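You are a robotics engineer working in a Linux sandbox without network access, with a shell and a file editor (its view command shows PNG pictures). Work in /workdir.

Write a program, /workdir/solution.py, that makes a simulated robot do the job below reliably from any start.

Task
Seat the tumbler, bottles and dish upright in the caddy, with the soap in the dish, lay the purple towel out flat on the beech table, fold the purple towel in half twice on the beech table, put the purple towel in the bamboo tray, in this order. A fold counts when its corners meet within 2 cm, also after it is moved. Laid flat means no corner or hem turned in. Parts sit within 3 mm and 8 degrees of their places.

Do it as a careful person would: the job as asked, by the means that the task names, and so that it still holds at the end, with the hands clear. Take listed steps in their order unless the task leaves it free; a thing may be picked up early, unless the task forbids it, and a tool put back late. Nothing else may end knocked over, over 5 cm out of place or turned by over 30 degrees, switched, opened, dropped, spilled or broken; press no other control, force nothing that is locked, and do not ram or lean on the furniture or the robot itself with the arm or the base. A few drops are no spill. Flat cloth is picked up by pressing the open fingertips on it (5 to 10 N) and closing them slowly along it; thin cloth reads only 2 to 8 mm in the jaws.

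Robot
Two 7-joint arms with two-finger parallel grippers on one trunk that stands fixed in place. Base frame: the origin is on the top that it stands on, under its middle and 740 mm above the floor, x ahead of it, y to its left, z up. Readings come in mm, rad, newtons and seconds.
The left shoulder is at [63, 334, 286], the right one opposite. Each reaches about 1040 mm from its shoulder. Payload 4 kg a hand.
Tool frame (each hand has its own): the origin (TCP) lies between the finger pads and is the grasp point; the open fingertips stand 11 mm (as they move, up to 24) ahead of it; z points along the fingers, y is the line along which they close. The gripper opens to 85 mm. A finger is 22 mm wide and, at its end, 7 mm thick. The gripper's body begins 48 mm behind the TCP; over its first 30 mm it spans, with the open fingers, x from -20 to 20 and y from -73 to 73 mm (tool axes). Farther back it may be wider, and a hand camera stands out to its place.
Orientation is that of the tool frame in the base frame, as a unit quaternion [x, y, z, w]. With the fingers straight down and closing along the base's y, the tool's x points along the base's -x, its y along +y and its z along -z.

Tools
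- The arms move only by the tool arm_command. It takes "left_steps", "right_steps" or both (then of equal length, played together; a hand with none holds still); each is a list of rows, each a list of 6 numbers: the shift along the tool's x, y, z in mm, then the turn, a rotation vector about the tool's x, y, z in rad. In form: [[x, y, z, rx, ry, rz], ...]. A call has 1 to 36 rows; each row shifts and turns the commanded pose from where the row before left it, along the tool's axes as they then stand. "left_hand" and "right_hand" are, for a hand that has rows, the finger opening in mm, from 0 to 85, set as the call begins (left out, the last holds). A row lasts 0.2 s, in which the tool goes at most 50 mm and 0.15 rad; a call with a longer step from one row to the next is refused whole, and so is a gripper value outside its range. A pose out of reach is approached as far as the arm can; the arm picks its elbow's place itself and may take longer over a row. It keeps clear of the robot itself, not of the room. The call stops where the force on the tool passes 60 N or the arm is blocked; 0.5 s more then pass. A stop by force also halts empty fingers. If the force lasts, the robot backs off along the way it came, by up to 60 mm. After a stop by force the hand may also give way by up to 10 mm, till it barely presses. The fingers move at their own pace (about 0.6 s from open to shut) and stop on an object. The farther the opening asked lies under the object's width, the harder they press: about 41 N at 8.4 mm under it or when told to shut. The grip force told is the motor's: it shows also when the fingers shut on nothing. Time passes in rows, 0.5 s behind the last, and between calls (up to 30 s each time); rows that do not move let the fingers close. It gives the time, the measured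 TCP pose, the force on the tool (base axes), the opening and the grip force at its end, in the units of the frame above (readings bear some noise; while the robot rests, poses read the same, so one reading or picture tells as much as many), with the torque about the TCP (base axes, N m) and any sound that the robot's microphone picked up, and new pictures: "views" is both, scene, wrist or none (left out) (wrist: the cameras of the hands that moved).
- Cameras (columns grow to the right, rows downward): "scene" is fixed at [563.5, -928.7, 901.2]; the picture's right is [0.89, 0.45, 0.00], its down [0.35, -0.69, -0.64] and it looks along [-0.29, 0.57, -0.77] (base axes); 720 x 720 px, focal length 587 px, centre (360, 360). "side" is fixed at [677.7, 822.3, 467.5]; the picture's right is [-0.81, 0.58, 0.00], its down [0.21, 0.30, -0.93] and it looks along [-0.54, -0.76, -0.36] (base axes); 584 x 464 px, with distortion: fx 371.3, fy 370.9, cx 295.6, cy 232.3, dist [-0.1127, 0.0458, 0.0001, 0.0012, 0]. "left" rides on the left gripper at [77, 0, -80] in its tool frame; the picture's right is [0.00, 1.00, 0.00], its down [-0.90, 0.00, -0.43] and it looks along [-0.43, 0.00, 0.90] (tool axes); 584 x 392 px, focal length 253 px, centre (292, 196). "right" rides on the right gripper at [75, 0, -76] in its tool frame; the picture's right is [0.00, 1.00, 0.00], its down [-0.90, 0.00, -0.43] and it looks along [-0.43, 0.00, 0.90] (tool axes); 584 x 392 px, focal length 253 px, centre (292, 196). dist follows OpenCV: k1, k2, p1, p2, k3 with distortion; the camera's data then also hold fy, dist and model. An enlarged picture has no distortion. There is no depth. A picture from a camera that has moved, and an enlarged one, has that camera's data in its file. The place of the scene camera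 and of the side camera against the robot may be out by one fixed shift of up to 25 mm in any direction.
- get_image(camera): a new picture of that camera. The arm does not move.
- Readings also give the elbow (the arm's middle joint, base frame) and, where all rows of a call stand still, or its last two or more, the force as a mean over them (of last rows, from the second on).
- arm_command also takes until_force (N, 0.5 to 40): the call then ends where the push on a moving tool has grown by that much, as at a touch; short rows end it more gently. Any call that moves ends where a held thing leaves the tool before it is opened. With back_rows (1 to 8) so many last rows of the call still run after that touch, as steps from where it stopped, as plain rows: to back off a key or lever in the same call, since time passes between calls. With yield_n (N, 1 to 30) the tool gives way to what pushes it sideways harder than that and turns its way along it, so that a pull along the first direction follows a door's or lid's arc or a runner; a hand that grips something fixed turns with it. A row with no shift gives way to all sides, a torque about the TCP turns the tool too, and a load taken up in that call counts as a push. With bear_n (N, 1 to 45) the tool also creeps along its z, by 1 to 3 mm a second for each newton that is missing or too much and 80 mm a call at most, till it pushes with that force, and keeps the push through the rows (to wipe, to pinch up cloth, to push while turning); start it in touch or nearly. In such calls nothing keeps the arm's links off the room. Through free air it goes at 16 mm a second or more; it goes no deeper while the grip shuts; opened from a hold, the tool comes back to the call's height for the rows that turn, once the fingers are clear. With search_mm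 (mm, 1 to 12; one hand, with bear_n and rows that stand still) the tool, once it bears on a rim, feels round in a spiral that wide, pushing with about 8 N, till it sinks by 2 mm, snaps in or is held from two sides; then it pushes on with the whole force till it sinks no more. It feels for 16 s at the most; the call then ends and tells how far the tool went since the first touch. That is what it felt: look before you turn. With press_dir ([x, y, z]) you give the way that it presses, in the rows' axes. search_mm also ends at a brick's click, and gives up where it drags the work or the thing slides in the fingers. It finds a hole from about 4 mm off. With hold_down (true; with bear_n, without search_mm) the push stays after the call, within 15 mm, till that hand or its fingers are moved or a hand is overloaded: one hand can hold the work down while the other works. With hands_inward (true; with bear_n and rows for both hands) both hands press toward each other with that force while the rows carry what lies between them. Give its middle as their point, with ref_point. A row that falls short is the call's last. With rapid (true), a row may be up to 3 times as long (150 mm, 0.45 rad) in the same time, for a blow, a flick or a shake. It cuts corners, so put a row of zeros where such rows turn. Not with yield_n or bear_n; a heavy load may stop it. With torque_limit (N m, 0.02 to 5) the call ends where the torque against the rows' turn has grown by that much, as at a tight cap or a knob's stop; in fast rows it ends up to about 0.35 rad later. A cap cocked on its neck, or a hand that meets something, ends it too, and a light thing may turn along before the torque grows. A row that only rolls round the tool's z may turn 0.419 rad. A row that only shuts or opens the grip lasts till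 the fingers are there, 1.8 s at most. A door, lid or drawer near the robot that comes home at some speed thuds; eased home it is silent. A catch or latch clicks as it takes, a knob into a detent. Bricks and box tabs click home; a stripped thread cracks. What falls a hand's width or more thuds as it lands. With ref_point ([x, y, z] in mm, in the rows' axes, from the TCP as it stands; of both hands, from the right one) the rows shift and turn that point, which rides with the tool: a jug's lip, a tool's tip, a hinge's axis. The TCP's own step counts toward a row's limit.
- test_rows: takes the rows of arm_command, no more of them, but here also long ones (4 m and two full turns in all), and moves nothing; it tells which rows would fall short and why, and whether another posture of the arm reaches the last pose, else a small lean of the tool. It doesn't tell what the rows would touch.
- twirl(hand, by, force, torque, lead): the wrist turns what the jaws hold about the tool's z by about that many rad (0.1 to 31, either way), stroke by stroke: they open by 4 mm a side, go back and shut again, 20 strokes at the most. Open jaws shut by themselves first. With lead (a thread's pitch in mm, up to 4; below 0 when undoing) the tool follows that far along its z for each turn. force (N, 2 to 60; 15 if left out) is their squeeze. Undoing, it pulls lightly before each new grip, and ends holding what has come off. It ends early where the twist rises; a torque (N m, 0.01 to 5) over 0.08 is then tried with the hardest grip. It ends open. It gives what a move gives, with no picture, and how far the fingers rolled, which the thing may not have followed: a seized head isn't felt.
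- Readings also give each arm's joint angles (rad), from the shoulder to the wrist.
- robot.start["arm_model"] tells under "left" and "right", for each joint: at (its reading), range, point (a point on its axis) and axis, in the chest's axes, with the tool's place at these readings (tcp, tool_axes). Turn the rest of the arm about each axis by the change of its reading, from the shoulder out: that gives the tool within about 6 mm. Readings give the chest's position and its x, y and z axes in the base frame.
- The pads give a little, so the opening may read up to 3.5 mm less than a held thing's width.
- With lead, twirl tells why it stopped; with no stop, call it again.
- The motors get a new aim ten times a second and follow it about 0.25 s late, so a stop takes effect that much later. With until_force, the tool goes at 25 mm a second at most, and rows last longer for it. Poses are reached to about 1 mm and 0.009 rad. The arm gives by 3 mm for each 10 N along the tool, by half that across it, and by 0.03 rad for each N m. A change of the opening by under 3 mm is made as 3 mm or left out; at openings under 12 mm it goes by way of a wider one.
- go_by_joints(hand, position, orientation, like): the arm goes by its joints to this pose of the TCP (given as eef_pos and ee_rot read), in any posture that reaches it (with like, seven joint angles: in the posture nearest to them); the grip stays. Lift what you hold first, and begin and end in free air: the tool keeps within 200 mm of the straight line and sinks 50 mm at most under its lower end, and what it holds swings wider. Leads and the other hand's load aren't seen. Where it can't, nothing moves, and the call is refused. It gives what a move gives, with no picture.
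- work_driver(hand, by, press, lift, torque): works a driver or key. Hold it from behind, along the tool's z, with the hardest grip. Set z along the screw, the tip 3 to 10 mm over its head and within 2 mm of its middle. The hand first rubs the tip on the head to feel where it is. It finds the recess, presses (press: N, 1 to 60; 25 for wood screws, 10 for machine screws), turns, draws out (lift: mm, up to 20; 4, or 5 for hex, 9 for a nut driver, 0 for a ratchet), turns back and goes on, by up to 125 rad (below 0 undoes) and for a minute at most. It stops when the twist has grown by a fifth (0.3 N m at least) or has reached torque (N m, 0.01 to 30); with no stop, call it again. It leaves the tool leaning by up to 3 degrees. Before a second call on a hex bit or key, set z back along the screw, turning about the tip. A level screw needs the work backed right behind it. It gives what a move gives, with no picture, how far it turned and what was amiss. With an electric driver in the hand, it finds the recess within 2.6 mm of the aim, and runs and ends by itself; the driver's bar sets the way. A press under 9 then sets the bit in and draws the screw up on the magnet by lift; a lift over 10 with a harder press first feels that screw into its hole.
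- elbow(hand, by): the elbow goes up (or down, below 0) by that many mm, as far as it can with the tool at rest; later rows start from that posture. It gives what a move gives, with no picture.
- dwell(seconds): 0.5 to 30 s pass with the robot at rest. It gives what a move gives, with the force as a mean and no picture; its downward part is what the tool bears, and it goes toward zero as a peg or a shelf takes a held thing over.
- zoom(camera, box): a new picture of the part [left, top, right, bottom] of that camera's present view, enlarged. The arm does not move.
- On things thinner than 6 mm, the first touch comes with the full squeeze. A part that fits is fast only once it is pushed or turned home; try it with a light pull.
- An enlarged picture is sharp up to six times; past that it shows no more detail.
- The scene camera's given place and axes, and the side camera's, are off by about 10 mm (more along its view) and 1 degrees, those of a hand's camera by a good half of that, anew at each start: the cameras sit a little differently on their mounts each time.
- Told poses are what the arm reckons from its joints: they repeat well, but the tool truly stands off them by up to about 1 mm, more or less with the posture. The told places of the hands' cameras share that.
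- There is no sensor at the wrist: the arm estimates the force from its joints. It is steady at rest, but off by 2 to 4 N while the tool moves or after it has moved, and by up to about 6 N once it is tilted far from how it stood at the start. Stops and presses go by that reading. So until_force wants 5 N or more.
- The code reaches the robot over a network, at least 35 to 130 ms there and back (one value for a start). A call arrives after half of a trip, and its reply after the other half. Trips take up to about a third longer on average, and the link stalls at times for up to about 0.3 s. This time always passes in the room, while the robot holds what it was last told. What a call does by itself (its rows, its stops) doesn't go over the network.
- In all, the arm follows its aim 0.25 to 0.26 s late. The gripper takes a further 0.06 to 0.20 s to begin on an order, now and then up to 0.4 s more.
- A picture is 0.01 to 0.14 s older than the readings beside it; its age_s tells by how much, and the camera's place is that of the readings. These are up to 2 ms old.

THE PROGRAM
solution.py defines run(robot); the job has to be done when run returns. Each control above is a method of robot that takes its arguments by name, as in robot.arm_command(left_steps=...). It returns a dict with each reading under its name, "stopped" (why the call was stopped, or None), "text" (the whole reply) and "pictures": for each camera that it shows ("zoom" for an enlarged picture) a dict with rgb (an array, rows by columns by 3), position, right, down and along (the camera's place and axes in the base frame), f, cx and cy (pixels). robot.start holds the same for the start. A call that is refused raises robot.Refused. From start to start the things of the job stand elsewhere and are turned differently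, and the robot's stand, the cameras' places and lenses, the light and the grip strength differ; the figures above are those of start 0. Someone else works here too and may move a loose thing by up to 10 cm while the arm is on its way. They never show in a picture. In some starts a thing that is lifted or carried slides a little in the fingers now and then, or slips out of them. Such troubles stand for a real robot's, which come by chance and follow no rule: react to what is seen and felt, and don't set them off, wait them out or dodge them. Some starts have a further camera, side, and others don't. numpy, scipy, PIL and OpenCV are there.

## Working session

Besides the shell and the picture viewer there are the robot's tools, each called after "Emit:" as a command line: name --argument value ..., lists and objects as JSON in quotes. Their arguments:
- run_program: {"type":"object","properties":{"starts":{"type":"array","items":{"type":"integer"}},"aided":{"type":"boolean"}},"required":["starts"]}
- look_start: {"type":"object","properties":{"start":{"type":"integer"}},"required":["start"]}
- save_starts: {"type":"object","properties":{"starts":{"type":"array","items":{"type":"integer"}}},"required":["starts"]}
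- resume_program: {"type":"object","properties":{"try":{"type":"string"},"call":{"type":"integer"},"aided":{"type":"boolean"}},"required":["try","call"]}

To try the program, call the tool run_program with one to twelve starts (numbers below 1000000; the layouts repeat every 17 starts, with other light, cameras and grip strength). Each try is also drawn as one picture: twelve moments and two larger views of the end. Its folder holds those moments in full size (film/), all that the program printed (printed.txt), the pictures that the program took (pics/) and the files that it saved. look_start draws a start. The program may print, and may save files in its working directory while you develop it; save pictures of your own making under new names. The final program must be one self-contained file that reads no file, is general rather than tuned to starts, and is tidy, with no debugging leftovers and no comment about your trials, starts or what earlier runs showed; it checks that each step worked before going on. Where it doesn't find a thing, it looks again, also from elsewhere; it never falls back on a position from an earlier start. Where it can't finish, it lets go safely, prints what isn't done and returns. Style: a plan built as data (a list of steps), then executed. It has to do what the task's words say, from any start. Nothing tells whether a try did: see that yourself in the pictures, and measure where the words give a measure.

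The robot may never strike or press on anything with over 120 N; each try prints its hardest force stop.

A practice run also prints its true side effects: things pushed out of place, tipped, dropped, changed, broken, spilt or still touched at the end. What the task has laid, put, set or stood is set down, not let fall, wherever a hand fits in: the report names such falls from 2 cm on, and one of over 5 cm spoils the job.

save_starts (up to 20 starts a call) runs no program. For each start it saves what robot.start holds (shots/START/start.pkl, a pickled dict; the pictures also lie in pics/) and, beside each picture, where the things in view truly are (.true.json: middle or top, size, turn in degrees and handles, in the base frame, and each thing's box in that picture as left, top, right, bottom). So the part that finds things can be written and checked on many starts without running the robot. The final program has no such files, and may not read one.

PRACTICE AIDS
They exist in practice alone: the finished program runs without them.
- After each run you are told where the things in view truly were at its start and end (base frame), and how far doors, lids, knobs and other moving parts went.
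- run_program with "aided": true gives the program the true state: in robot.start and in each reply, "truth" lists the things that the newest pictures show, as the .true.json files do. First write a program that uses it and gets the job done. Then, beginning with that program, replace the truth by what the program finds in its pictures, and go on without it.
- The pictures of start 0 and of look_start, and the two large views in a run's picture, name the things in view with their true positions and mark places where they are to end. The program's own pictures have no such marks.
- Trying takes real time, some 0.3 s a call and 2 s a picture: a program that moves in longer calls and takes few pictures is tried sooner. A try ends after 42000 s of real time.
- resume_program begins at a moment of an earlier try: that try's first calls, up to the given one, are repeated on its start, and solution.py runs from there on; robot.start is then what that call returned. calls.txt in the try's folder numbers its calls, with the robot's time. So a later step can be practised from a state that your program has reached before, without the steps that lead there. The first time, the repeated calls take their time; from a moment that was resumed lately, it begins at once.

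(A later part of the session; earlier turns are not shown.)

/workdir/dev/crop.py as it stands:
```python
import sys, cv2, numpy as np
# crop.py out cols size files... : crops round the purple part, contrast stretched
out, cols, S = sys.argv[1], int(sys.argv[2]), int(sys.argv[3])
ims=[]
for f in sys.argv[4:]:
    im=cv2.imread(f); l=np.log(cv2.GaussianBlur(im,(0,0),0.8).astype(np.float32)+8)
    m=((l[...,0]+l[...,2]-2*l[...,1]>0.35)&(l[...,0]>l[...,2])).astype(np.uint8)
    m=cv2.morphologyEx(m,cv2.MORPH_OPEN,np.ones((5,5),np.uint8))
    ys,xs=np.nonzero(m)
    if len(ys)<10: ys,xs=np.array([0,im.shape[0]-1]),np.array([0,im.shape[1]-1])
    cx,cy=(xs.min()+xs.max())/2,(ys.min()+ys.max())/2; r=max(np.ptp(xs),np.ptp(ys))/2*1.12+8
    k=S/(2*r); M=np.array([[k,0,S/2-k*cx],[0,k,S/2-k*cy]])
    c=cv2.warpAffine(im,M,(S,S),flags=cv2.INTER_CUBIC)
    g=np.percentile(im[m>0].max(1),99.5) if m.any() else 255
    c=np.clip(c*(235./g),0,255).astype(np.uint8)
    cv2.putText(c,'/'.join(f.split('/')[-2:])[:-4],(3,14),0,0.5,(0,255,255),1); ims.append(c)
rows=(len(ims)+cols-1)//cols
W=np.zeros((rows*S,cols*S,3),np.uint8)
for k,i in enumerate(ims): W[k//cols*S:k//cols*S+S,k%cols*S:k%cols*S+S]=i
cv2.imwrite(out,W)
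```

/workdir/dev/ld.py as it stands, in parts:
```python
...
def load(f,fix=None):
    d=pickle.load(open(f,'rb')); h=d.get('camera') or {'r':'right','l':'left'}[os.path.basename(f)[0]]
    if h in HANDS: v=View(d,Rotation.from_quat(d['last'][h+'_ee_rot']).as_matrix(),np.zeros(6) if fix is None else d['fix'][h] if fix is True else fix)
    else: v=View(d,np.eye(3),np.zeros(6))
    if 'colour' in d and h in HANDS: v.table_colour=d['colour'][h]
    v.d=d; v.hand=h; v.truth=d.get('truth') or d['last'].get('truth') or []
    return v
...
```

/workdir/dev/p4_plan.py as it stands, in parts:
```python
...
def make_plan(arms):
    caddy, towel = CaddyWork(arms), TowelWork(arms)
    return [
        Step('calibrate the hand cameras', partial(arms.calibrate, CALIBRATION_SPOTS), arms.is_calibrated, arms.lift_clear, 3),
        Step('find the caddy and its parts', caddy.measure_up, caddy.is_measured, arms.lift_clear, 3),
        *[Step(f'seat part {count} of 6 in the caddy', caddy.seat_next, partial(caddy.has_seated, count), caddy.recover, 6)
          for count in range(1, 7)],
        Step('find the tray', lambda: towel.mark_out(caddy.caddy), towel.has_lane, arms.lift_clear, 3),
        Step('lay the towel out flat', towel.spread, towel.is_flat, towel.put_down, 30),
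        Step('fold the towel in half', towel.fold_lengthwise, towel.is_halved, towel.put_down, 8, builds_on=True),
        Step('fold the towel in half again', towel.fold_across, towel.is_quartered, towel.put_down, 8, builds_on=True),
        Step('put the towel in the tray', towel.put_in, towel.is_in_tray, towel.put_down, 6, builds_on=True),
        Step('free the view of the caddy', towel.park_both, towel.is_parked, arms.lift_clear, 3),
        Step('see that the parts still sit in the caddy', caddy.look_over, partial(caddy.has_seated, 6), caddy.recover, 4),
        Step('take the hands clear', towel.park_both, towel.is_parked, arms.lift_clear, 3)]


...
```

Emit:
run_program --starts '[0,3,11,4,8,1]' --aided true

```text
start 0: the program ran to its end; ended at 315 s after 132 calls; force stops 0; side effects: none; picture: runs/020_start0/film.png
truly, at the start (base frame, mm): bamboo caddy middle [273.0, -367.0, 22.0], turned -72.0 degrees; teal tumbler middle [206.0, -563.0, 50.0], turned -65.0 degrees; travel bottle middle [280.0, -485.0, 47.0], turned 92.0 degrees; travel bottle middle [292.0, -544.0, 47.0], turned 147.0 degrees; travel bottle middle [409.0, -617.0, 15.0], turned -173.0 degrees; china soap dish middle [474.0, -509.0, 15.0], turned 9.0 degrees; pink guest soap middle [357.0, -483.0, 20.0], turned 92.0 degrees; purple towel middle [302.0, -131.0, 22.0], its own corners [[408.0, -120.0, 3.0], [247.0, -200.0, 3.0], [180.0, -143.0, 14.0], [431.0, -62.0, 5.0]], 25% lying open; beech table top [180.0, -105.0, 0.0], turned 90.0 degrees; towel tray top [390.0, 270.0, 6.0], turned 80.0 degrees
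truly, at the end (base frame, mm): bamboo caddy middle [273.0, -367.0, 22.0], turned -72.0 degrees; teal tumbler middle [206.0, -563.0, 50.0], turned -65.0 degrees; travel bottle middle [280.0, -485.0, 47.0], turned 92.0 degrees; travel bottle middle [292.0, -544.0, 47.0], turned 147.0 degrees; travel bottle middle [409.0, -617.0, 15.0], turned -173.0 degrees; china soap dish middle [474.0, -509.0, 15.0], turned 9.0 degrees; pink guest soap middle [357.0, -483.0, 20.0], turned 92.0 degrees; purple towel middle [388.0, 246.0, 22.0], its own corners [[492.0, 161.0, 14.0], [487.0, 162.0, 9.0], [495.0, 179.0, 27.0], [492.0, 160.0, 27.0]], 23% lying open; beech table top [180.0, -105.0, 0.0], turned 90.0 degrees; towel tray top [390.0, 270.0, 6.0], turned 80.0 degrees; bamboo tray middle [390.0, 270.0, 18.0], turned 80.0 degrees; grey parts board middle [331.0, -464.0, 3.0], turned 92.0 degrees
open_up drape draw_back flat at 198 1.0
FOLD1 True [4, 6, 300]; FOLD2 False [4, 21, 15]; TRAY True [5, 19, 19];

start 3: the program ran to its end; ended at 312 s after 134 calls; force stops 0; side effects: none; picture: runs/020_start3/film.png
truly, at the start (base frame, mm): bamboo caddy middle [319.0, -377.0, 22.0], turned 66.0 degrees; teal tumbler middle [243.0, -520.0, 50.0], turned 90.0 degrees; travel bottle middle [244.0, -629.0, 15.0], turned 175.0 degrees; travel bottle middle [322.0, -598.0, 41.0], turned 22.0 degrees; travel bottle middle [313.0, -526.0, 47.0], turned -18.0 degrees; china soap dish middle [413.0, -574.0, 15.0], turned 148.0 degrees; pink guest soap middle [529.0, -596.0, 16.0], turned -77.0 degrees; purple towel middle [302.0, -131.0, 22.0], its own corners [[408.0, -120.0, 3.0], [247.0, -200.0, 3.0], [180.0, -143.0, 14.0], [431.0, -62.0, 5.0]],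 25% lying open; beech table top [180.0, -105.0, 0.0], turned 90.0 degrees; towel tray top [399.0, 254.0, 6.0], turned 91.0 degrees; boot dryer key middle [-136.0, -840.0, 190.0], slid to -0.0 (shut 0.0, open 4.0); grey parts board middle [368.0, -474.0, 3.0], turned 90.0 degrees; bamboo tray middle [399.0, 254.0, 18.0], turned 91.0 degrees
truly, at the end (base frame, mm): bamboo caddy middle [319.0, -377.0, 22.0], turned 66.0 degrees; teal tumbler middle [243.0, -520.0, 50.0], turned 90.0 degrees; travel bottle middle [244.0, -629.0, 15.0], turned 175.0 degrees; travel bottle middle [322.0, -598.0, 41.0], turned 22.0 degrees; travel bottle middle [313.0, -526.0, 47.0], turned -18.0 degrees; china soap dish middle [413.0, -574.0, 15.0], turned 148.0 degrees; pink guest soap middle [529.0, -596.0, 16.0], turned -77.0 degrees; purple towel middle [402.0, 239.0, 26.0], its own corners [[523.0, 183.0, 15.0], [520.0, 185.0, 9.0], [516.0, 196.0, 36.0], [519.0, 181.0, 28.0]], 20% lying open; beech table top [180.0, -105.0, 0.0], turned 90.0 degrees; bamboo tray middle [399.0, 254.0, 18.0], turned 91.0 degrees; grey parts board middle [368.0, -474.0, 3.0], turned 90.0 degrees
truly, parts that move: boot dryer key slides from 0 (shut) to 4 (open) mm: -0 at the start, -0 to -0 on the way, -0 at the end
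open_up drape draw_back flat at 197 1.0
FOLD1 True [4, 6, 297]; FOLD2 False [3, 23, 18]; TRAY False [4, 15, 15];

start 11: the program ran to its end; ended at 313 s after 132 calls; force stops 0; side effects: none; picture: runs/020_start11/film.png
truly, at the start (base frame, mm): bamboo caddy middle [311.0, -357.0, 22.0], turned -113.0 degrees; teal tumbler middle [192.0, -599.0, 47.0], turned 109.0 degrees; travel bottle middle [449.0, -536.0, 47.0], turned 56.0 degrees; travel bottle middle [155.0, -495.0, 15.0], turned 89.0 degrees; travel bottle middle [302.0, -631.0, 15.0], turned 5.0 degrees; china soap dish middle [532.0, -539.0, 15.0], turned -138.0 degrees; pink guest soap middle [392.0, -485.0, 20.0], turned 93.0 degrees; purple towel middle [302.0, -131.0, 22.0], its own corners [[408.0, -120.0, 3.0], [247.0, -200.0, 3.0], [180.0, -142.0, 14.0], [431.0, -62.0, 5.0]], 25% lying open; towel tray top [378.0, 291.0, 6.0], turned 93.0 degrees; boot dryer key middle [-136.0, -840.0, 190.0], slid to -0.0 (shut 0.0, open 4.0); bamboo tray middle [378.0, 291.0, 18.0], turned 93.0 degrees; grey parts board middle [366.0, -467.0, 3.0], turned 93.0 degrees; black seat seal middle [320.0, 80.0, -184.0], turned 90.0 degrees; chrome shroud middle [245.0, 95.0, -170.0], turned 90.0 degrees; chrome mixer body middle [259.0, -105.0, -161.0], turned 90.0 degrees; red ceramic valve middle [320.0, 145.0, -166.0], turned 90.0 degrees
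truly, at the end (base frame, mm): bamboo caddy middle [311.0, -357.0, 22.0], turned -113.0 degrees; teal tumbler middle [192.0, -599.0, 47.0], turned 109.0 degrees; travel bottle middle [449.0, -536.0, 47.0], turned 56.0 degrees; travel bottle middle [155.0, -495.0, 15.0], turned 89.0 degrees; travel bottle middle [302.0, -631.0, 15.0], turned 5.0 degrees; china soap dish middle [532.0, -539.0, 15.0], turned -138.0 degrees; pink guest soap middle [392.0, -485.0, 20.0], turned 93.0 degrees; purple towel middle [384.0, 274.0, 21.0], its own corners [[505.0, 214.0, 15.0], [501.0, 216.0, 9.0], [502.0, 233.0, 28.0], [503.0, 214.0, 29.0]], 23% lying open; beech table top [180.0, -105.0, 0.0], turned 90.0 degrees; towel tray top [378.0, 291.0, 6.0], turned 93.0 degrees; bamboo tray middle [378.0, 291.0, 18.0], turned 93.0 degrees; grey parts board middle [366.0, -467.0, 3.0], turned 93.0 degrees; blue tap head middle [320.0, 215.0, -176.0], turned 90.0 degrees; red ceramic valve middle [320.0, 145.0, -166.0], turned 90.0 degrees; black seat seal middle [320.0, 80.0, -184.0], turned 90.0 degrees; chrome shroud middle [245.0, 95.0, -170.0], turned 90.0 degrees
truly, parts that move: boot dryer key slides from 0 (shut) to 4 (open) mm: -0 at the start, -0 to -0 on the way, -0 at the end
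open_up drape draw_back flat at 195 1.0
FOLD1 True [4, 5, 298]; FOLD2 False [4, 21, 15]; TRAY True [4, 19, 19];

start 4: the program ran to its end; ended at 241 s after 94 calls; force stops 0; side effects: none; picture: runs/020_start4/film.png
truly, at the start (base frame, mm): bamboo caddy middle [351.0, -465.0, 22.0], turned 88.0 degrees; teal tumbler middle [221.0, -568.0, 50.0], turned 88.0 degrees; travel bottle middle [398.0, -678.0, 41.0], turned -75.0 degrees; travel bottle middle [373.0, -626.0, 47.0], turned 178.0 degrees; travel bottle middle [349.0, -544.0, 47.0], turned 53.0 degrees; china soap dish middle [510.0, -590.0, 14.0], turned 12.0 degrees; pink guest soap middle [87.0, -694.0, 14.0], turned -4.0 degrees; purple towel middle [302.0, -231.0, 22.0], its own corners [[408.0, -220.0, 3.0], [247.0, -300.0, 3.0], [180.0, -243.0, 14.0], [431.0, -162.0, 5.0]], 25% lying open; beech table top [180.0, -205.0, 0.0], turned 90.0 degrees; towel tray top [400.0, 165.0, 6.0], turned 92.0 degrees; bamboo tray middle [400.0, 165.0, 18.0], turned 92.0 degrees; grey parts board middle [348.0, -529.0, 3.0], turned 88.0 degrees; boot dryer key middle [-136.0, -940.0, 190.0], slid to -0.0 (shut 0.0, open 4.0)
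truly, at the end (base frame, mm): bamboo caddy middle [351.0, -465.0, 22.0], turned 88.0 degrees; teal tumbler middle [221.0, -568.0, 50.0], turned 88.0 degrees; travel bottle middle [398.0, -678.0, 41.0], turned -75.0 degrees; travel bottle middle [373.0, -626.0, 47.0], turned 178.0 degrees; travel bottle middle [349.0, -544.0, 47.0], turned 53.0 degrees; china soap dish middle [510.0, -590.0, 14.0], turned 12.0 degrees; pink guest soap middle [87.0, -694.0, 14.0], turned -4.0 degrees; purple towel middle [394.0, -98.0, -1.0], its own corners [[601.0, -249.0, -53.0], [151.0, -241.0, 3.0], [151.0, 54.0, 8.0], [606.0, 41.0, -55.0]], 92% lying open; beech table top [180.0, -205.0, 0.0], turned 90.0 degrees; towel tray top [400.0, 165.0, 6.0], turned 92.0 degrees; bamboo tray middle [400.0, 165.0, 18.0], turned 92.0 degrees
truly, parts that move: boot dryer key slides from 0 (shut) to 4 (open) mm: -0 at the start, -0 to -0 on the way, -0 at the end
open_up drape draw_back drape not flat

start 8: the program ran to its end; ended at 319 s after 135 calls; force stops 0; side effects: none; picture: runs/020_start8/film.png
truly, at the start (base frame, mm): bamboo caddy middle [265.0, -462.0, 22.0], turned 90.0 degrees; teal tumbler middle [246.0, -652.0, 47.0], turned 8.0 degrees; travel bottle middle [242.0, -571.0, 47.0], turned -114.0 degrees; travel bottle middle [459.0, -683.0, 15.0], turned -176.0 degrees; travel bottle middle [316.0, -582.0, 47.0], turned -23.0 degrees; china soap dish middle [488.0, -570.0, 15.0], turned 90.0 degrees; pink guest soap middle [544.0, -469.0, 18.0], turned 73.0 degrees; purple towel middle [302.0, -181.0, 22.0], its own corners [[408.0, -170.0, 3.0], [247.0, -250.0, 3.0], [180.0, -193.0, 14.0], [431.0, -112.0, 5.0]], 25% lying open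; beech table top [180.0, -155.0, 0.0], turned 90.0 degrees; towel tray top [407.0, 202.0, 6.0], turned 88.0 degrees; boot dryer key middle [-136.0, -890.0, 190.0], slid to -0.0 (shut 0.0, open 4.0); grey parts board middle [370.0, -525.0, 3.0], turned 90.0 degrees; bamboo tray middle [407.0, 202.0, 18.0], turned 88.0 degrees
truly, at the end (base frame, mm): bamboo caddy middle [265.0, -462.0, 22.0], turned 90.0 degrees; teal tumbler middle [246.0, -652.0, 47.0], turned 8.0 degrees; travel bottle middle [242.0, -571.0, 47.0], turned -114.0 degrees; travel bottle middle [459.0, -683.0, 15.0], turned -176.0 degrees; travel bottle middle [316.0, -582.0, 47.0], turned -23.0 degrees; china soap dish middle [488.0, -570.0, 15.0], turned 90.0 degrees; pink guest soap middle [544.0, -469.0, 18.0], turned 73.0 degrees; purple towel middle [408.0, 178.0, 23.0], its own corners [[527.0, 114.0, 19.0], [522.0, 107.0, 31.0], [523.0, 141.0, 29.0], [519.0, 113.0, 32.0]], 23% lying open; beech table top [180.0, -155.0, 0.0], turned 90.0 degrees; towel tray top [407.0, 202.0, 6.0], turned 88.0 degrees; bamboo tray middle [407.0, 202.0, 18.0], turned 88.0 degrees; grey parts board middle [370.0, -525.0, 3.0], turned 90.0 degrees
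truly, parts that move: boot dryer key slides from 0 (shut) to 4 (open) mm: -0 at the start, -0 to -0 on the way, -0 at the end
open_up drape draw_back flat at 200 1.0
FOLD1 False [14, 13, 309]; FOLD2 False [15, 32, 40]; TRAY False [9, 28, 34];

start 1: the program ran to its end; ended at 309 s after 132 calls; force stops 0; side effects: none; picture: runs/020_start1/film.png
truly, at the start (base frame, mm): bamboo caddy middle [273.0, -390.0, 22.0], turned -100.0 degrees; teal tumbler middle [225.0, -599.0, 47.0], turned 7.0 degrees; travel bottle middle [302.0, -490.0, 47.0], turned 90.0 degrees; travel bottle middle [388.0, -548.0, 47.0], turned 101.0 degrees; travel bottle middle [498.0, -631.0, 15.0], turned -6.0 degrees; china soap dish middle [471.0, -516.0, 15.0], turned 90.0 degrees; pink guest soap middle [379.0, -491.0, 20.0], turned 90.0 degrees; purple towel middle [302.0, -131.0, 22.0], its own corners [[408.0, -120.0, 3.0], [247.0, -200.0, 3.0], [180.0, -142.0, 14.0], [431.0, -62.0, 5.0]], 25% lying open; beech table top [180.0, -105.0, 0.0], turned 90.0 degrees; towel tray top [395.0, 253.0, 6.0], turned 91.0 degrees; grey parts board middle [354.0, -470.0, 3.0], turned 90.0 degrees
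truly, at the end (base frame, mm): bamboo caddy middle [273.0, -390.0, 22.0], turned -100.0 degrees; teal tumbler middle [225.0, -599.0, 47.0], turned 7.0 degrees; travel bottle middle [302.0, -490.0, 47.0], turned 90.0 degrees; travel bottle middle [388.0, -548.0, 47.0], turned 101.0 degrees; travel bottle middle [498.0, -631.0, 15.0], turned -6.0 degrees; china soap dish middle [471.0, -516.0, 15.0], turned 90.0 degrees; pink guest soap middle [379.0, -491.0, 20.0], turned 90.0 degrees; purple towel middle [399.0, 229.0, 23.0], its own corners [[522.0, 169.0, 20.0], [516.0, 164.0, 32.0], [522.0, 207.0, 26.0], [516.0, 172.0, 33.0]], 22% lying open; beech table top [180.0, -105.0, 0.0], turned 90.0 degrees; towel tray top [395.0, 253.0, 6.0], turned 91.0 degrees; bamboo tray middle [395.0, 253.0, 18.0], turned 91.0 degrees; grey parts board middle [354.0, -470.0, 3.0], turned 90.0 degrees; red ceramic valve middle [320.0, 145.0, -166.0], turned 90.0 degrees; blue tap head middle [320.0, 215.0, -176.0], turned 90.0 degrees; black seat seal middle [320.0, 80.0, -184.0], turned 90.0 degrees
open_up drape draw_back flat at 197 1.0
FOLD1 True [12, 14, 306]; FOLD2 False [13, 36, 41]; TRAY False [8, 36, 43];
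```

```bash
cd /workdir; for s in 0 3 11 8 1; do echo "== $s"; grep -A40 '^FOLD1' runs/020_start$s/log.txt | grep -v PIC | grep -v -E 'park|elbow|survey|closeup|find_tray|# tray' | sed 's/folds_//; s/fold_across/FA/; s/F[0-9]* R/ R/; s/, /,/g; s/  */ /g' | cut -c1-150 | awk 'NR!=2 && NR!=3' | head -$([ $s = 0 -o $s = 1 ] && echo 30 || echo 13); done
```

```text
== 0
FOLD1 True ([[539,-201,8],[537,-198,3],[537,99,3],[542,95,15]],0.5) [4,6,300]
095_take_pinch t238 L[329,68,29]w8.5 R[533,71,29]w9.2F11 ([[554,-168,8],[551,-165,3],[537,71,6],[541,73,16]],0.44) 
096_FA_take t240 L[326,-8,112]w8.5 R[525,-13,110]w8.1F1 ([[553,-166,8],[550,-163,3],[530,-11,88],[533,-11,97]],0.31) 
 # track [14.2 -4. 3.1] [21 17] 0.975609756097561
 # far [ 311.9 -181.1] [ 557.1 -170.6] shifts [ 10.2 -10.4 0. ] [10. 0.5 0. ]
099_FA t243 L[337,-100,57]w8.5 R[536,-91,57]w8.1F2 ([[553,-166,8],[550,-163,3],[541,-90,35],[544,-89,44]],0.26) 
101_FA_brush_open t244 L[337,-100,57]w60.0 R[537,-91,56]w60.0F3 ([[553,-166,8],[550,-163,3],[546,-87,30],[551,-94,42]],0.26) 
102_FA_brush_open t247 L[337,-60,97]w60.0 R[538,-52,94]w60.0F3 ([[553,-166,8],[550,-163,3],[546,-87,30],[551,-94,42]],0.26) 
104_FA_brush_open t248 L[337,-60,96]w0.0 R[538,-52,94]w0.0F3 ([[553,-166,8],[550,-163,3],[546,-87,30],[551,-94,42]],0.26) 
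105_FA_brush_open t254 L[335,-185,57]w0.0 R[536,-175,53]w0.0F3 ([[553,-166,8],[551,-163,3],[548,-152,27],[556,-171,20]],0.27) 
107_brush_open_rise t256 L[335,-125,261]w0.0 R[536,-237,260]w0.0F2 ([[553,-166,8],[551,-163,3],[548,-152,27],[556,-171,20]],0.27) 
 # oblong [248.1 159.2 251.4 152.2] [-4.1] 3.959279998194374 [3.8 2.3 5.7 4.5]
FOLD2 False ([[553,-166,8],[551,-163,3],[548,-152,27],[556,-171,20]],0.27) [4,21,15]
118_take_pinch t284 L[515,-72,40]w80.5 R[344,-78,42]w80.5F1 ([[553,-166,8],[551,-163,3],[548,-152,27],[556,-171,20]],0.27) 
119_take_pinch t285 L[515,-72,35]w80.5 R[345,-78,33]w80.5F2 ([[553,-166,8],[551,-163,3],[548,-152,27],[556,-171,20]],0.27) 
120_take_pinch t289 L[517,-75,38]w17.7 R[348,-76,36]w19.1F15 ([[553,-141,8],[551,-139,3],[551,-125,22],[556,-144,22]],0.19) 
121_put_in_take t292 L[459,197,121]w16.1 R[293,222,120]w18.4F5 ([[492,151,42],[486,150,37],[488,154,63],[490,143,47]],0.14) 
122_put_in t295 L[472,243,49]w16.1 R[306,274,50]w18.4F6 ([[498,170,14],[493,171,9],[499,189,26],[497,170,28]],0.19) 
124_put_in t296 L[472,243,50]w16.1 R[306,274,48]w18.4F8 ([[498,170,14],[493,171,9],[499,189,26],[497,170,28]],0.19) 
125_put_in t298 L[474,254,47]w40.5 R[307,285,43]w40.5F6 ([[495,166,14],[490,167,9],[497,185,29],[494,166,28]],0.21) 
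126_put_in t299 L[475,266,43]w62.3 R[309,296,38]w62.8F4 ([[494,166,14],[489,167,9],[497,185,29],[494,166,28]],0.22) 
== 3
FOLD1 True ([[543,-196,9],[540,-194,3],[535,101,3],[541,101,10]],0.51) [4,6,297]
097_take_pinch t239 L[328,68,29]w10.5 R[530,74,29]w8.5F11 ([[556,-159,9],[553,-158,3],[536,76,4],[536,76,12]],0.44) 
098_FA_take t241 L[325,-9,112]w9.2 R[526,-9,109]w7.5F1 ([[556,-157,9],[553,-156,3],[531,-4,83],[531,-6,94]],0.3) 
 # track [13.2 0.9 3.6] [19 15] 1.0
 # far [ 313.7 -178.2] [ 559.7 -160.8] shifts [ 8.7 -6.6 0. ] [8.2 6. 0. ]
101_FA t243 L[337,-97,56]w9.2 R[536,-82,57]w7.5F1 ([[556,-157,9],[553,-156,3],[542,-77,31],[542,-79,41]],0.26) 
103_FA_brush_open t245 L[337,-96,57]w60.5 R[536,-82,57]w60.5F2 ([[556,-157,9],[553,-156,3],[542,-89,53],[551,-105,36]],0.26) 
104_FA_brush_open t246 L[336,-56,98]w60.5 R[536,-42,93]w60.5F2 ([[556,-157,8],[553,-156,3],[547,-141,26],[554,-163,22]],0.27) 
106_FA_brush_open t248 L[336,-56,97]w0.0 R[536,-42,92]w0.0F2 ([[556,-157,8],[553,-156,3],[547,-141,26],[554,-163,22]],0.27) 
107_FA_brush_open t252 L[337,-181,56]w0.0 R[537,-166,53]w0.0F3 ([[556,-157,8],[553,-156,3],[547,-141,26],[554,-163,22]],0.27) 
109_brush_open_rise t255 L[336,-122,260]w0.0 R[536,-227,260]w0.0F1 ([[556,-157,8],[553,-156,3],[547,-141,26],[554,-163,22]],0.27) 
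 # oblong [244.4 161.5 249.6 150.3] [-5.2] 3.8984945445208283 [1.1 2.9 6.1 5.8]
FOLD2 False ([[556,-157,8],[553,-156,3],[547,-141,26],[554,-163,22]],0.27) [3,23,18]
== 11
FOLD1 True ([[531,-197,12],[528,-195,3],[540,101,3],[545,101,13]],0.5) [4,5,298]
095_take_pinch t238 L[329,76,29]w9.1 R[533,76,28]w8.4F11 ([[545,-168,12],[541,-167,3],[542,76,5],[544,77,13]],0.44) 
096_FA_take t241 L[326,5,110]w8.9 R[524,-7,109]w7.9F3 ([[544,-167,12],[541,-166,3],[533,-6,86],[536,-6,94]],0.31) 
 # track [ 9.5 -8.3 2.6] [17 17] 0.918918918918919
 # far [ 302.4 -168.4] [ 547.7 -170.8] shifts [ 5.9 -13.5 0. ] [ 6.2 -4.5 0. ]
099_FA t243 L[331,-89,57]w8.9 R[530,-90,57]w7.9F3 ([[544,-168,12],[541,-166,3],[539,-89,34],[542,-89,42]],0.25) 
101_FA_brush_open t245 L[331,-89,57]w60.0 R[530,-90,57]w60.0F3 ([[544,-168,12],[541,-166,3],[539,-78,26],[545,-85,35]],0.25) 
102_FA_brush_open t246 L[332,-48,97]w60.0 R[532,-50,93]w60.0F2 ([[545,-168,11],[541,-166,3],[541,-81,26],[547,-90,34]],0.25) 
104_FA_brush_open t248 L[332,-48,97]w0.0 R[532,-50,93]w0.0F2 ([[545,-168,11],[541,-166,3],[541,-81,26],[547,-90,34]],0.25) 
105_FA_brush_open t253 L[327,-174,56]w0.0 R[526,-175,53]w0.0F2 ([[545,-168,9],[541,-166,3],[538,-155,22],[543,-175,23]],0.26) 
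107_brush_open_rise t255 L[327,-113,260]w0.0 R[526,-235,260]w0.0F1 ([[545,-168,9],[541,-166,3],[538,-155,22],[543,-175,23]],0.26) 
 # oblong [247.9 160.4 246.9 151. ] [1.9] 3.9243300298790933 [4.3 2.7 2.5 5.3]
FOLD2 False ([[545,-168,9],[541,-166,3],[538,-155,22],[543,-175,23]],0.26) [4,21,15]
== 8
FOLD1 False ([[531,-235,11],[526,-248,3],[522,50,3],[516,61,13]],0.51) [14,13,309]
098_take_pinch t242 L[320,22,28]w8.3 R[513,35,29]w9.9F11 ([[541,-207,12],[536,-220,3],[523,36,4],[520,37,12]],0.45) 
099_FA_take t245 L[320,-53,113]w7.7 R[506,-50,110]w8.3F1 ([[540,-204,12],[536,-217,3],[515,-47,86],[512,-47,94]],0.33) 
 # track [10.8 -6.5 3.4] [23 16] 0.9523809523809523
 # far [ 297.7 -230.6] [ 543.7 -210.5] shifts [ 6.6 -13.9 0. ] [ 6. -1.7 0. ]
102_FA t248 L[326,-148,56]w7.7 R[515,-133,58]w8.3F1 ([[541,-204,12],[537,-217,3],[524,-130,33],[521,-130,41]],0.28) 
104_FA_brush_open t249 L[326,-148,56]w60.5 R[514,-132,57]w60.8F1 ([[541,-204,12],[536,-217,3],[527,-116,30],[526,-118,38]],0.28) 
105_FA_brush_open t250 L[326,-108,98]w60.5 R[514,-92,92]w60.8F0 ([[541,-204,12],[536,-217,3],[527,-116,30],[526,-118,38]],0.28) 
107_FA_brush_open t252 L[326,-108,98]w0.0 R[514,-92,93]w0.0F0 ([[541,-204,12],[536,-217,3],[527,-116,30],[526,-118,38]],0.28) 
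108_FA_brush_open t256 L[326,-233,56]w0.0 R[515,-217,54]w0.0F1 ([[541,-204,9],[537,-218,3],[531,-178,23],[528,-210,21]],0.28) 
110_brush_open_rise t259 L[327,-172,260]w0.0 R[515,-276,259]w0.0F1 ([[541,-204,9],[537,-218,3],[531,-178,23],[528,-210,21]],0.28) 
 # oblong [244.2 166.9 241.5 150.5] [-9.] 5.6917293939881475 [2.1 7.4 6.6 7.5]
FOLD2 False ([[541,-204,9],[537,-218,3],[531,-178,23],[528,-210,21]],0.28) [15,32,40]
== 1
FOLD1 True ([[532,-189,8],[526,-199,3],[529,96,4],[520,107,10]],0.51) [12,14,306]
095_take_pinch t237 L[317,66,31]w10.0 R[514,82,29]w7.9F9 ([[541,-157,9],[535,-168,3],[529,84,6],[523,85,14]],0.44) 
096_FA_take t239 L[316,-8,111]w7.9 R[510,-9,109]w7.6F1 ([[539,-156,9],[533,-168,3],[524,-7,86],[519,-7,95]],0.31) 
 # track [ 7.2 -0.1 1.5] [21 16] 1.0
 # far [ 293.4 -171.5] [ 540.9 -163.4] shifts [ 5.3 -3.1 0. ] [5.2 2. 0. ]
099_FA t242 L[324,-91,57]w7.9 R[517,-84,57]w7.6F2 ([[539,-156,9],[533,-168,3],[531,-82,34],[526,-81,42]],0.27) 
101_FA_brush_open t243 L[324,-91,57]w60.0 R[517,-84,57]w60.4F2 ([[539,-156,9],[533,-168,3],[534,-71,35],[529,-66,37]],0.27) 
102_FA_brush_open t244 L[323,-50,97]w60.0 R[517,-44,93]w60.4F1 ([[539,-156,9],[533,-168,3],[534,-71,35],[529,-66,37]],0.27) 
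104_FA_brush_open t246 L[323,-50,97]w0.0 R[517,-44,92]w0.0F2 ([[539,-156,9],[533,-168,3],[534,-71,35],[529,-66,37]],0.27) 
105_FA_brush_open t250 L[324,-176,57]w0.0 R[518,-169,54]w0.0F2 ([[539,-156,9],[533,-168,3],[536,-127,21],[530,-163,22]],0.27) 
107_brush_open_rise t253 L[324,-116,260]w0.0 R[517,-229,259]w0.0F2 ([[539,-156,9],[533,-168,3],[536,-127,21],[530,-163,22]],0.27) 
 # oblong [246.7 167.9 244.5 149.8] [-9.3] 5.907035302021448 [2.1 7.8 6.2 7.6]
FOLD2 False ([[539,-156,9],[533,-168,3],[536,-127,21],[530,-163,22]],0.27) [13,36,41]
118_take_pinch t282 L[497,-61,41]w80.4 R[327,-61,41]w80.0F2 ([[539,-156,9],[533,-168,3],[536,-127,21],[530,-163,22]],0.27) 
119_take_pinch t282 L[497,-61,30]w80.4 R[327,-62,31]w80.0F3 ([[539,-156,9],[533,-168,3],[535,-127,20],[530,-163,23]],0.28) 
120_take_pinch t286 L[498,-64,36]w17.2 R[330,-62,35]w18.0F13 ([[541,-135,9],[536,-147,3],[534,-100,20],[532,-134,25]],0.19) 
121_put_in_take t289 L[479,193,122]w16.1 R[311,188,122]w16.8F3 ([[522,150,42],[516,139,23],[520,168,81],[517,146,47]],0.14) 
122_put_in t292 L[479,241,48]w16.1 R[312,240,49]w16.8F4 ([[523,171,20],[517,164,31],[520,209,24],[517,176,34]],0.17) 
124_put_in t293 L[479,241,48]w16.1 R[311,240,48]w16.8F4 ([[523,171,19],[517,164,31],[520,210,24],[517,176,34]],0.18) 
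125_put_in t295 L[479,252,46]w40.0 R[311,250,44]w40.0F1 ([[523,170,20],[517,164,31],[521,210,29],[517,173,33]],0.2) 
126_put_in t296 L[479,263,40]w62.4 R[311,261,38]w61.9F3 ([[522,169,21],[516,164,33],[522,211,30],[516,172,34]],0.22) 
```

```bash
cd /workdir; python3 dev/crop.py /tmp/a.png 5 300 $(for s in 0 3 1; do ls runs/020_start$s/*closeup.png; ls runs/020_start$s/*outline_survey.png | tail -3; done)
```

```text
(no output)
```

View /tmp/a.png

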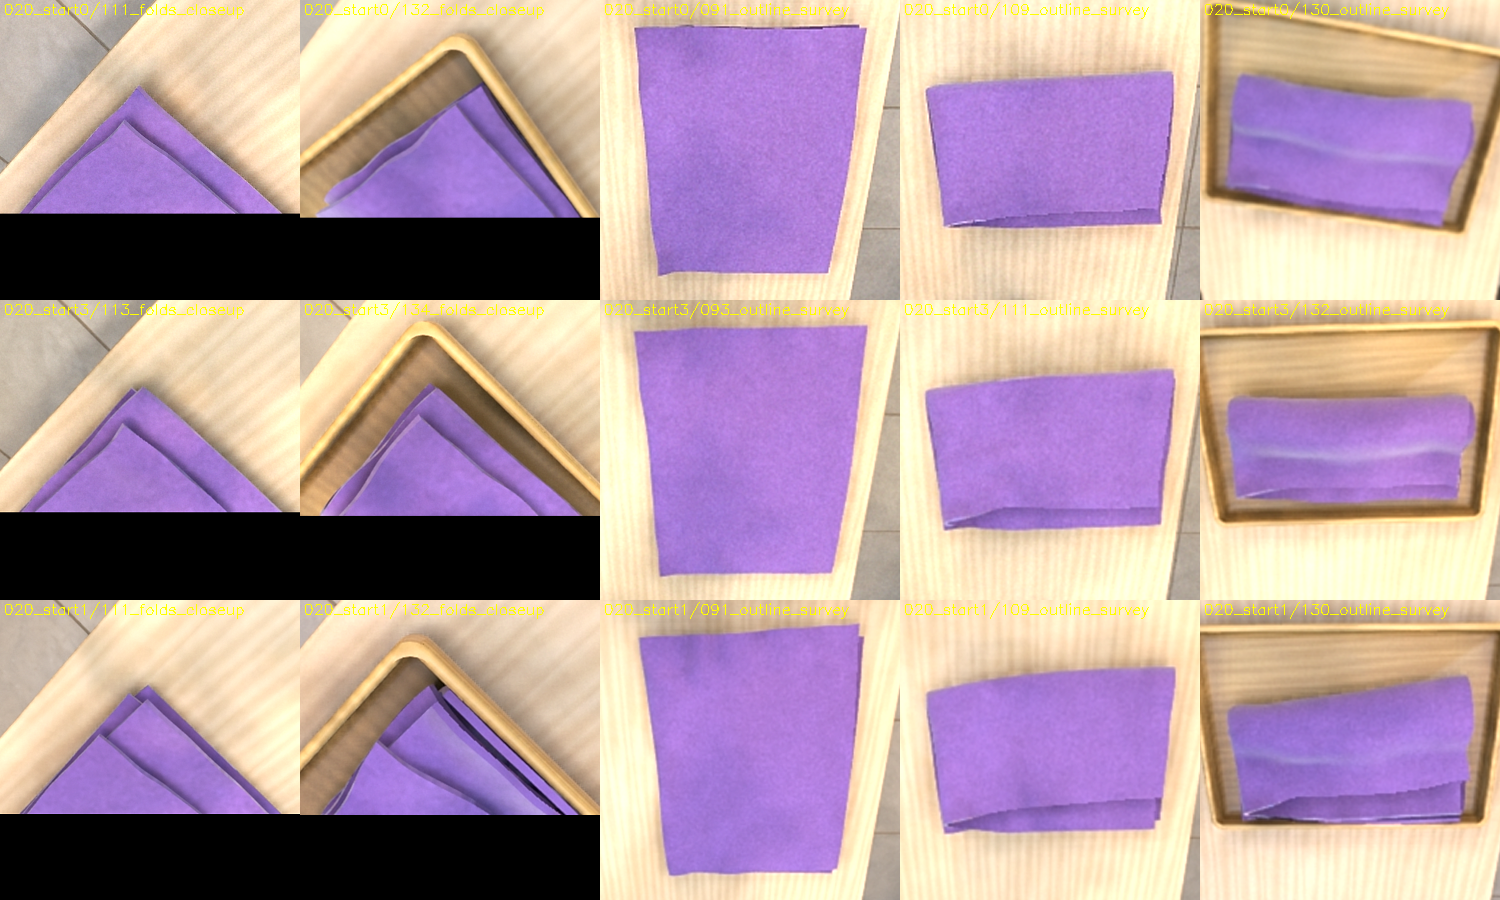

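```bash
cd /workdir; for r in 020_start0 020_start3 020_start11 020_start8 020_start1 019_start12 019_start13 019_start15; do echo "== $r"; grep -B14 '^FOLD1' runs/$r/log.txt | grep -E 'take_pinch|drape_take|FOLD1' | sed 's/folds_//; s/, /,/g; s/  */ /g; s/^[0-9]*_//; s/take_pinch//' | cut -c1-150 | sed -n '1p;3p;4p'; done; grep -E 'RECT|oblong|edges' runs/020_start4/log.txt | cut -c1-220
```

```text
== 020_start0
 t206 L[318,68,27]w60.5F2 R[317,-196,25]w60.5F3 ([[563,-211,3],[67,-209,3],[69,87,7],[563,83,9]],1.0) 
 t210 L[318,68,28]w3.9F9 R[318,-196,27]w3.9F9 ([[543,-212,3],[90,-211,3],[91,87,7],[544,85,8]],0.92) 
drape_take t216 L[625,80,187]w3.9F3 R[624,-181,188]w3.9F3 ([[629,-199,-63],[617,-199,-66],[613,96,-68],[631,93,-66]],0.08) 
== 020_start3
 t205 L[314,72,26]w60.0F2 R[315,-193,24]w60.0F2 ([[560,-206,3],[66,-207,3],[64,89,3],[560,90,6]],1.0) 
 t212 L[315,71,28]w7.5F9 R[315,-192,27]w4.8F9 ([[541,-207,3],[89,-208,3],[88,90,3],[541,91,6]],0.93) 
drape_take t218 L[625,81,185]w4.0F2 R[626,-182,186]w4.5F1 ([[633,-196,-69],[622,-197,-67],[631,98,-69],[637,100,-68]],0.07) 
== 020_start11
 t204 L[324,70,26]w60.0F1 R[317,-193,26]w60.5F1 ([[560,-215,7],[65,-205,3],[75,88,3],[571,81,7]],1.0) 
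 t210 L[326,68,27]w6.7F11 R[318,-192,28]w9.6F10 ([[533,-220,6],[106,-211,3],[102,86,3],[552,78,7]],0.91) 
drape_take t216 L[623,95,186]w6.0F2 R[624,-167,187]w4.8F2 ([[636,-192,-57],[622,-190,-56],[637,103,-68],[644,105,-66]],0.08) 
== 020_start8
 t209 L[318,63,26]w60.2F2 R[315,-199,26]w60.5F2 ([[559,-216,6],[62,-218,4],[65,79,3],[561,80,10]],1.0) 
 t213 L[320,60,29]w5.1F12 R[317,-197,32]w6.1F14 ([[532,-218,6],[109,-225,4],[93,73,3],[533,80,10]],0.89) 
drape_take t219 L[625,37,184]w5.1F3 R[623,-226,183]w5.1F2 ([[646,-235,-62],[612,-240,-61],[637,48,-66],[641,61,-54]],0.08) 
== 020_start1
 t205 L[316,74,26]w60.4F0 R[317,-189,27]w60.4F3 ([[562,-203,3],[67,-208,3],[64,88,3],[560,91,8]],1.0) 
 t208 L[318,73,29]w7.2F11 R[319,-188,29]w7.6F11 ([[535,-204,3],[110,-212,3],[91,84,3],[535,93,7]],0.9) 
drape_take t214 L[625,81,183]w4.8F2 R[623,-182,187]w4.8F2 ([[635,-195,-58],[626,-206,-52],[640,88,-67],[641,100,-53]],0.07) 
== 019_start12
 t190 L[310,70,26]w60.0F1 R[310,-195,24]w60.4F2 ([[66,90,7],[561,83,6],[556,-213,7],[61,-206,3]],1.0) 
 t194 L[310,69,27]w4.0F9 R[310,-194,27]w4.0F9 ([[86,89,8],[539,86,6],[536,-212,7],[83,-208,3]],0.94) 
drape_take t200 L[624,83,187]w4.0F1 R[625,-180,186]w4.0F3 ([[616,101,-66],[638,100,-69],[641,-197,-67],[619,-194,-66]],0.06) 
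== 019_start13
 t202 L[312,75,26]w60.0F2 R[310,-189,26]w60.3F2 ([[68,89,3],[562,93,3],[561,-203,6],[65,-206,3]],1.0) 
 t209 L[314,74,27]w4.3F9 R[311,-189,28]w7.2F9 ([[88,89,3],[543,92,3],[537,-207,6],[88,-208,3]],0.93) 
drape_take t215 L[624,81,185]w4.3F2 R[625,-181,185]w4.1F2 ([[634,98,-68],[640,102,-71],[632,-195,-71],[623,-196,-70]],0.07) 
== 019_start15
 t202 L[316,67,26]w60.5F1 R[317,-194,26]w60.1F1 ([[72,90,8],[565,82,6],[563,-213,3],[68,-206,6]],1.0) 
 t208 L[316,66,28]w5.0F8 R[318,-193,28]w4.0F9 ([[92,87,8],[543,85,6],[541,-213,3],[94,-210,6]],0.93) 
drape_take t214 L[625,82,186]w5.0F2 R[625,-182,185]w4.0F1 ([[609,99,-67],[631,96,-71],[639,-200,-67],[623,-195,-68]],0.07) 
   # edges
   # oblong [494.1 296.2 485.6 282.6] [-14.4] 4.778661572836773 [ 2.7  3.6  5.2 -0.9]
RECT False (array([ 298.9, -103.1]), array([ 1., -0.]), array([499.5, 298. ])) 141710 ([[542, -253, 7], [54, -245, 3], [65, 40, 3], [546, 44, 3]], 0.97)
   # edges ([62.0, 41.0], [49.0, -246.0], np.True_) ([62.0, 41.0], [49.0, -246.0], np.True_) ([542.0, -255.0], [545.0, 44.0], np.True_) ([542.0, -255.0], [545.0, 44.0], np.True_)
RECT False (array([366.4, -97.5]), array([ 1., -0.]), array([441.6, 299.9])) 127924 ([[602, -248, -57], [154, -245, 3], [151, 52, 7], [605, 39, -55]], 0.91)
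   # edges ([148.0, 54.0], [150.0, -245.0], np.True_) ([148.0, 54.0], [150.0, -245.0], np.True_) ([586.0, -251.0], [585.0, 40.0], np.True_) ([586.0, -251.0], [585.0, 40.0], np.True_)
   # oblong [492.2 291.3 498.9 294.6] [28.6] 2.7885466714136493 [-0.6  3.   3.2  2.3]
RECT False (array([325.4, -93. ]), array([1. , 0.1]), array([510.4, 297.2])) 145009 ([[590, -219, 6], [104, -258, 3], [66, 34, 8], [559, 67, 6]], 1.0)
   # edges ([59.0, 35.0], [99.0, -260.0], np.True_) ([59.0, 35.0], [99.0, -260.0], np.True_) ([592.0, -221.0], [559.0, 68.0], np.True_) ([592.0, -221.0], [559.0, 68.0], np.True_)
RECT False (array([366.5, -96.5]), array([ 1., -0.]), array([444.1, 297.8])) 128956 ([[601, -249, -53], [151, -241, 3], [151, 54, 8], [606, 41, -55]], 0.92)
```

```bash
cd /workdir; for r in 020_start0 020_start3 020_start11 020_start8 020_start1 019_start12 019_start13 019_start15; do n=$(grep -B14 '^FOLD1' runs/$r/log.txt | grep take_pinch | head -1 | cut -c1-3 | sed 's/^0*//'); echo "$r $(awk -v n=$n '$1>=n && $1<=n+2 {printf "%s ", $2}' runs/$r/calls.txt) | $(grep -B14 '^FOLD1' runs/$r/log.txt | grep take_pinch | sed -n 2p | cut -c16-80)"; done; grep -h take_pinch runs/020_start{0,1,8}/log.txt | awk 'NR%3==0' | cut -c1-75; python3 - <<'E'
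import pickle,glob
for s in (0,1):
    d=pickle.load(open(sorted(glob.glob(f'/workdir/runs/020_start{s}/*outline_survey.pkl'))[-3],'rb'))
    print(d['last']['text'][:300])
E
sed -n 1,200p runs/006_start0/solution.py | grep -n -i -A25 'def run' | head -60
```

```text
020_start0 205.7 206.8 209.5  | t207 L[318, 68, 24]w60.5F4 R[318, -196, 22]w60.7F8 ([[563,-211,3]
020_start3 205.0 206.0 211.6  | t206 L[314, 72, 22]w60.8F8 R[316, -193, 22]w60.8F10 ([[560,-206,3
020_start11 203.7 204.7 210.3  | t205 L[324, 69, 23]w60.0F6 R[317, -193, 22]w60.5F6 ([[560,-215,7]
020_start8 208.9 209.9 212.7  | t210 L[318, 63, 23]w60.5F5 R[316, -199, 22]w60.8F6 ([[559,-216,6]
020_start1 205.4 206.3 208.4  | t206 L[316, 74, 22]w61.2F10 R[318, -189, 22]w60.8F5 ([[562,-203,3
019_start12 189.9 190.8 193.6  | t191 L[310, 70, 23]w60.4F7 R[310, -195, 22]w60.8F9 ([[66,90,7],[5
019_start13 201.9 203.0 208.6  | t203 L[313, 75, 22]w60.3F9 R[310, -189, 22]w60.3F6 ([[68,89,3],[5
019_start15 201.5 202.4 208.0  | t202 L[315, 66, 23]w60.5F5 R[318, -194, 23]w60.5F7 ([[72,90,8],[5
057_take_pinch t126 L[290, -4, 28]w8.5F9 ([[374,230,9],[408,-226,34],[269,-
067_take_pinch t163 L[508, 30, 28]w6.4F10 R[470, -209, 29]w8.5F10 ([[471,-2
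085_take_pinch t210 L[318, 68, 28]w3.9F9 R[318, -196, 27]w3.9F9 ([[543,-212
095_take_pinch t238 L[329, 68, 29]w8.5F13 R[533, 71, 29]w9.2F11 ([[554,-168
120_take_pinch t289 L[517, -75, 38]w17.7F19 R[348, -76, 36]w19.1F15 ([[553,
057_take_pinch t126 L[301, -62, 27]w4.8F9 ([[319,194,15],[406,-264,32],[281
067_take_pinch t160 L[508, 72, 28]w4.0F9 R[505, -192, 27]w12.0F8 ([[523,-20
085_take_pinch t208 L[318, 73, 29]w7.2F11 R[319, -188, 29]w7.6F11 ([[535,-2
095_take_pinch t237 L[317, 66, 31]w10.0F13 R[514, 82, 29]w7.9F9 ([[541,-157
120_take_pinch t286 L[498, -64, 36]w17.2F13 R[330, -62, 35]w18.0F13 ([[541,
056_take_pinch t121 L[286, -56, 28]w6.1F10 ([[373,166,9],[405,-277,39],[265
071_take_pinch t166 L[511, 26, 27]w6.1F9 R[468, -231, 28]w6.7F10 ([[481,-25
088_take_pinch t213 L[320, 60, 29]w5.1F12 R[317, -197, 32]w6.1F14 ([[532,-2
098_take_pinch t242 L[320, 22, 28]w8.3F12 R[513, 35, 29]w9.9F11 ([[541,-207
123_take_pinch t294 L[501, -111, 36]w20.8F14 R[329, -115, 36]w18.2F17 ([[54
taken
taken
122:def run(robot):
123-    g = Rig(robot)
124-    k=[5635,11558,8997,10946,9846,10753].index(which(robot))
125-    g.move(right=((400,-420,300),200,(0,0)),left=((400,-100,150),90,(0,0)))
126-    pinch(g,'left',(400,-100),90,w=60,top=20)
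127-    g.move(left=[((400,-100,200),),at('left',(360,-130,520))]); g.pic('scene'); g.say('hang','left')
128-    c=g.corners(); i=c[:,2].argmin(); z=520-c[i,2]
129-    g.move(left=[at('left',(360,-130,z+10)),at('left',(360,230,z-290))],step=35)
130-    # w, inset, turn, force, steps
131-    T=[[(40,28,0,8,(0,)),(50,35,0,8,(0,)),(60,42,0,8,(0,)),(70,50,0,8,(0,)),(50,45,0,8,(0,)),(40,40,0,8,(0,))],
132-       [(50,35,0,8,(.66,.33,0)),(60,42,0,8,(.66,.33,0)),(40,30,0,8,(.5,0)),(60,35,0,8,(0,)),(50,35,0,12,(0,)),(60,42,0,5,(0,))],
133-       [(50,40,90,8,(0,)),(60,30,90,8,(0,)),(60,45,90,8,(0,)),(70,25,90,8,(0,)),(50,25,90,8,(0,)),(40,35,90,8,(0,))],
134-       [(50,40,45,8,(0,)),(60,45,45,8,(0,)),(40,35,45,8,(0,)),(60,32,45,8,(0,)),(50,40,-45,8,(0,)),(60,45,-45,8,(0,))],
135-       [(85,55,0,8,(0,)),(85,40,0,8,(0,)),(70,40,0,8,(0,)),(60,42,0,8,(0,)),(50,35,0,8,(0,)),(45,32,0,8,(0,))],
136-       [(60,42,0,12,(0,)),(50,35,0,15,(0,)),(40,30,0,12,(0,)),(60,50,0,8,(0,)),(55,40,0,8,(0,)),(55,40,0,8,(0,))]][k]
137-    def look(n):
138-        c=g.corners()[i]
139-        g.move(right=((c[0],c[1]-10,130),270,(0,0)),right_hand=85)
140-        p=g.pic('right',n); c=g.corners()[i]
141-        q=ground(p,np.argwhere(purple(p['rgb']))[::3,::-1])[:,:2]-c[:2]
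142-        r=np.hypot(*q.T); q=q[(r>40)&(r<60)]; d=q.mean(0); return c,d/np.linalg.norm(d)
143-    g.pic('scene')
144-    c,d=look('s0')
145-    for j,(w,ins,turn,f,steps) in enumerate(T):
146-        log(j,T[j],'corner',c,'dir',round(ang(d)))
147-        xy=c[:2]+ins*d
```

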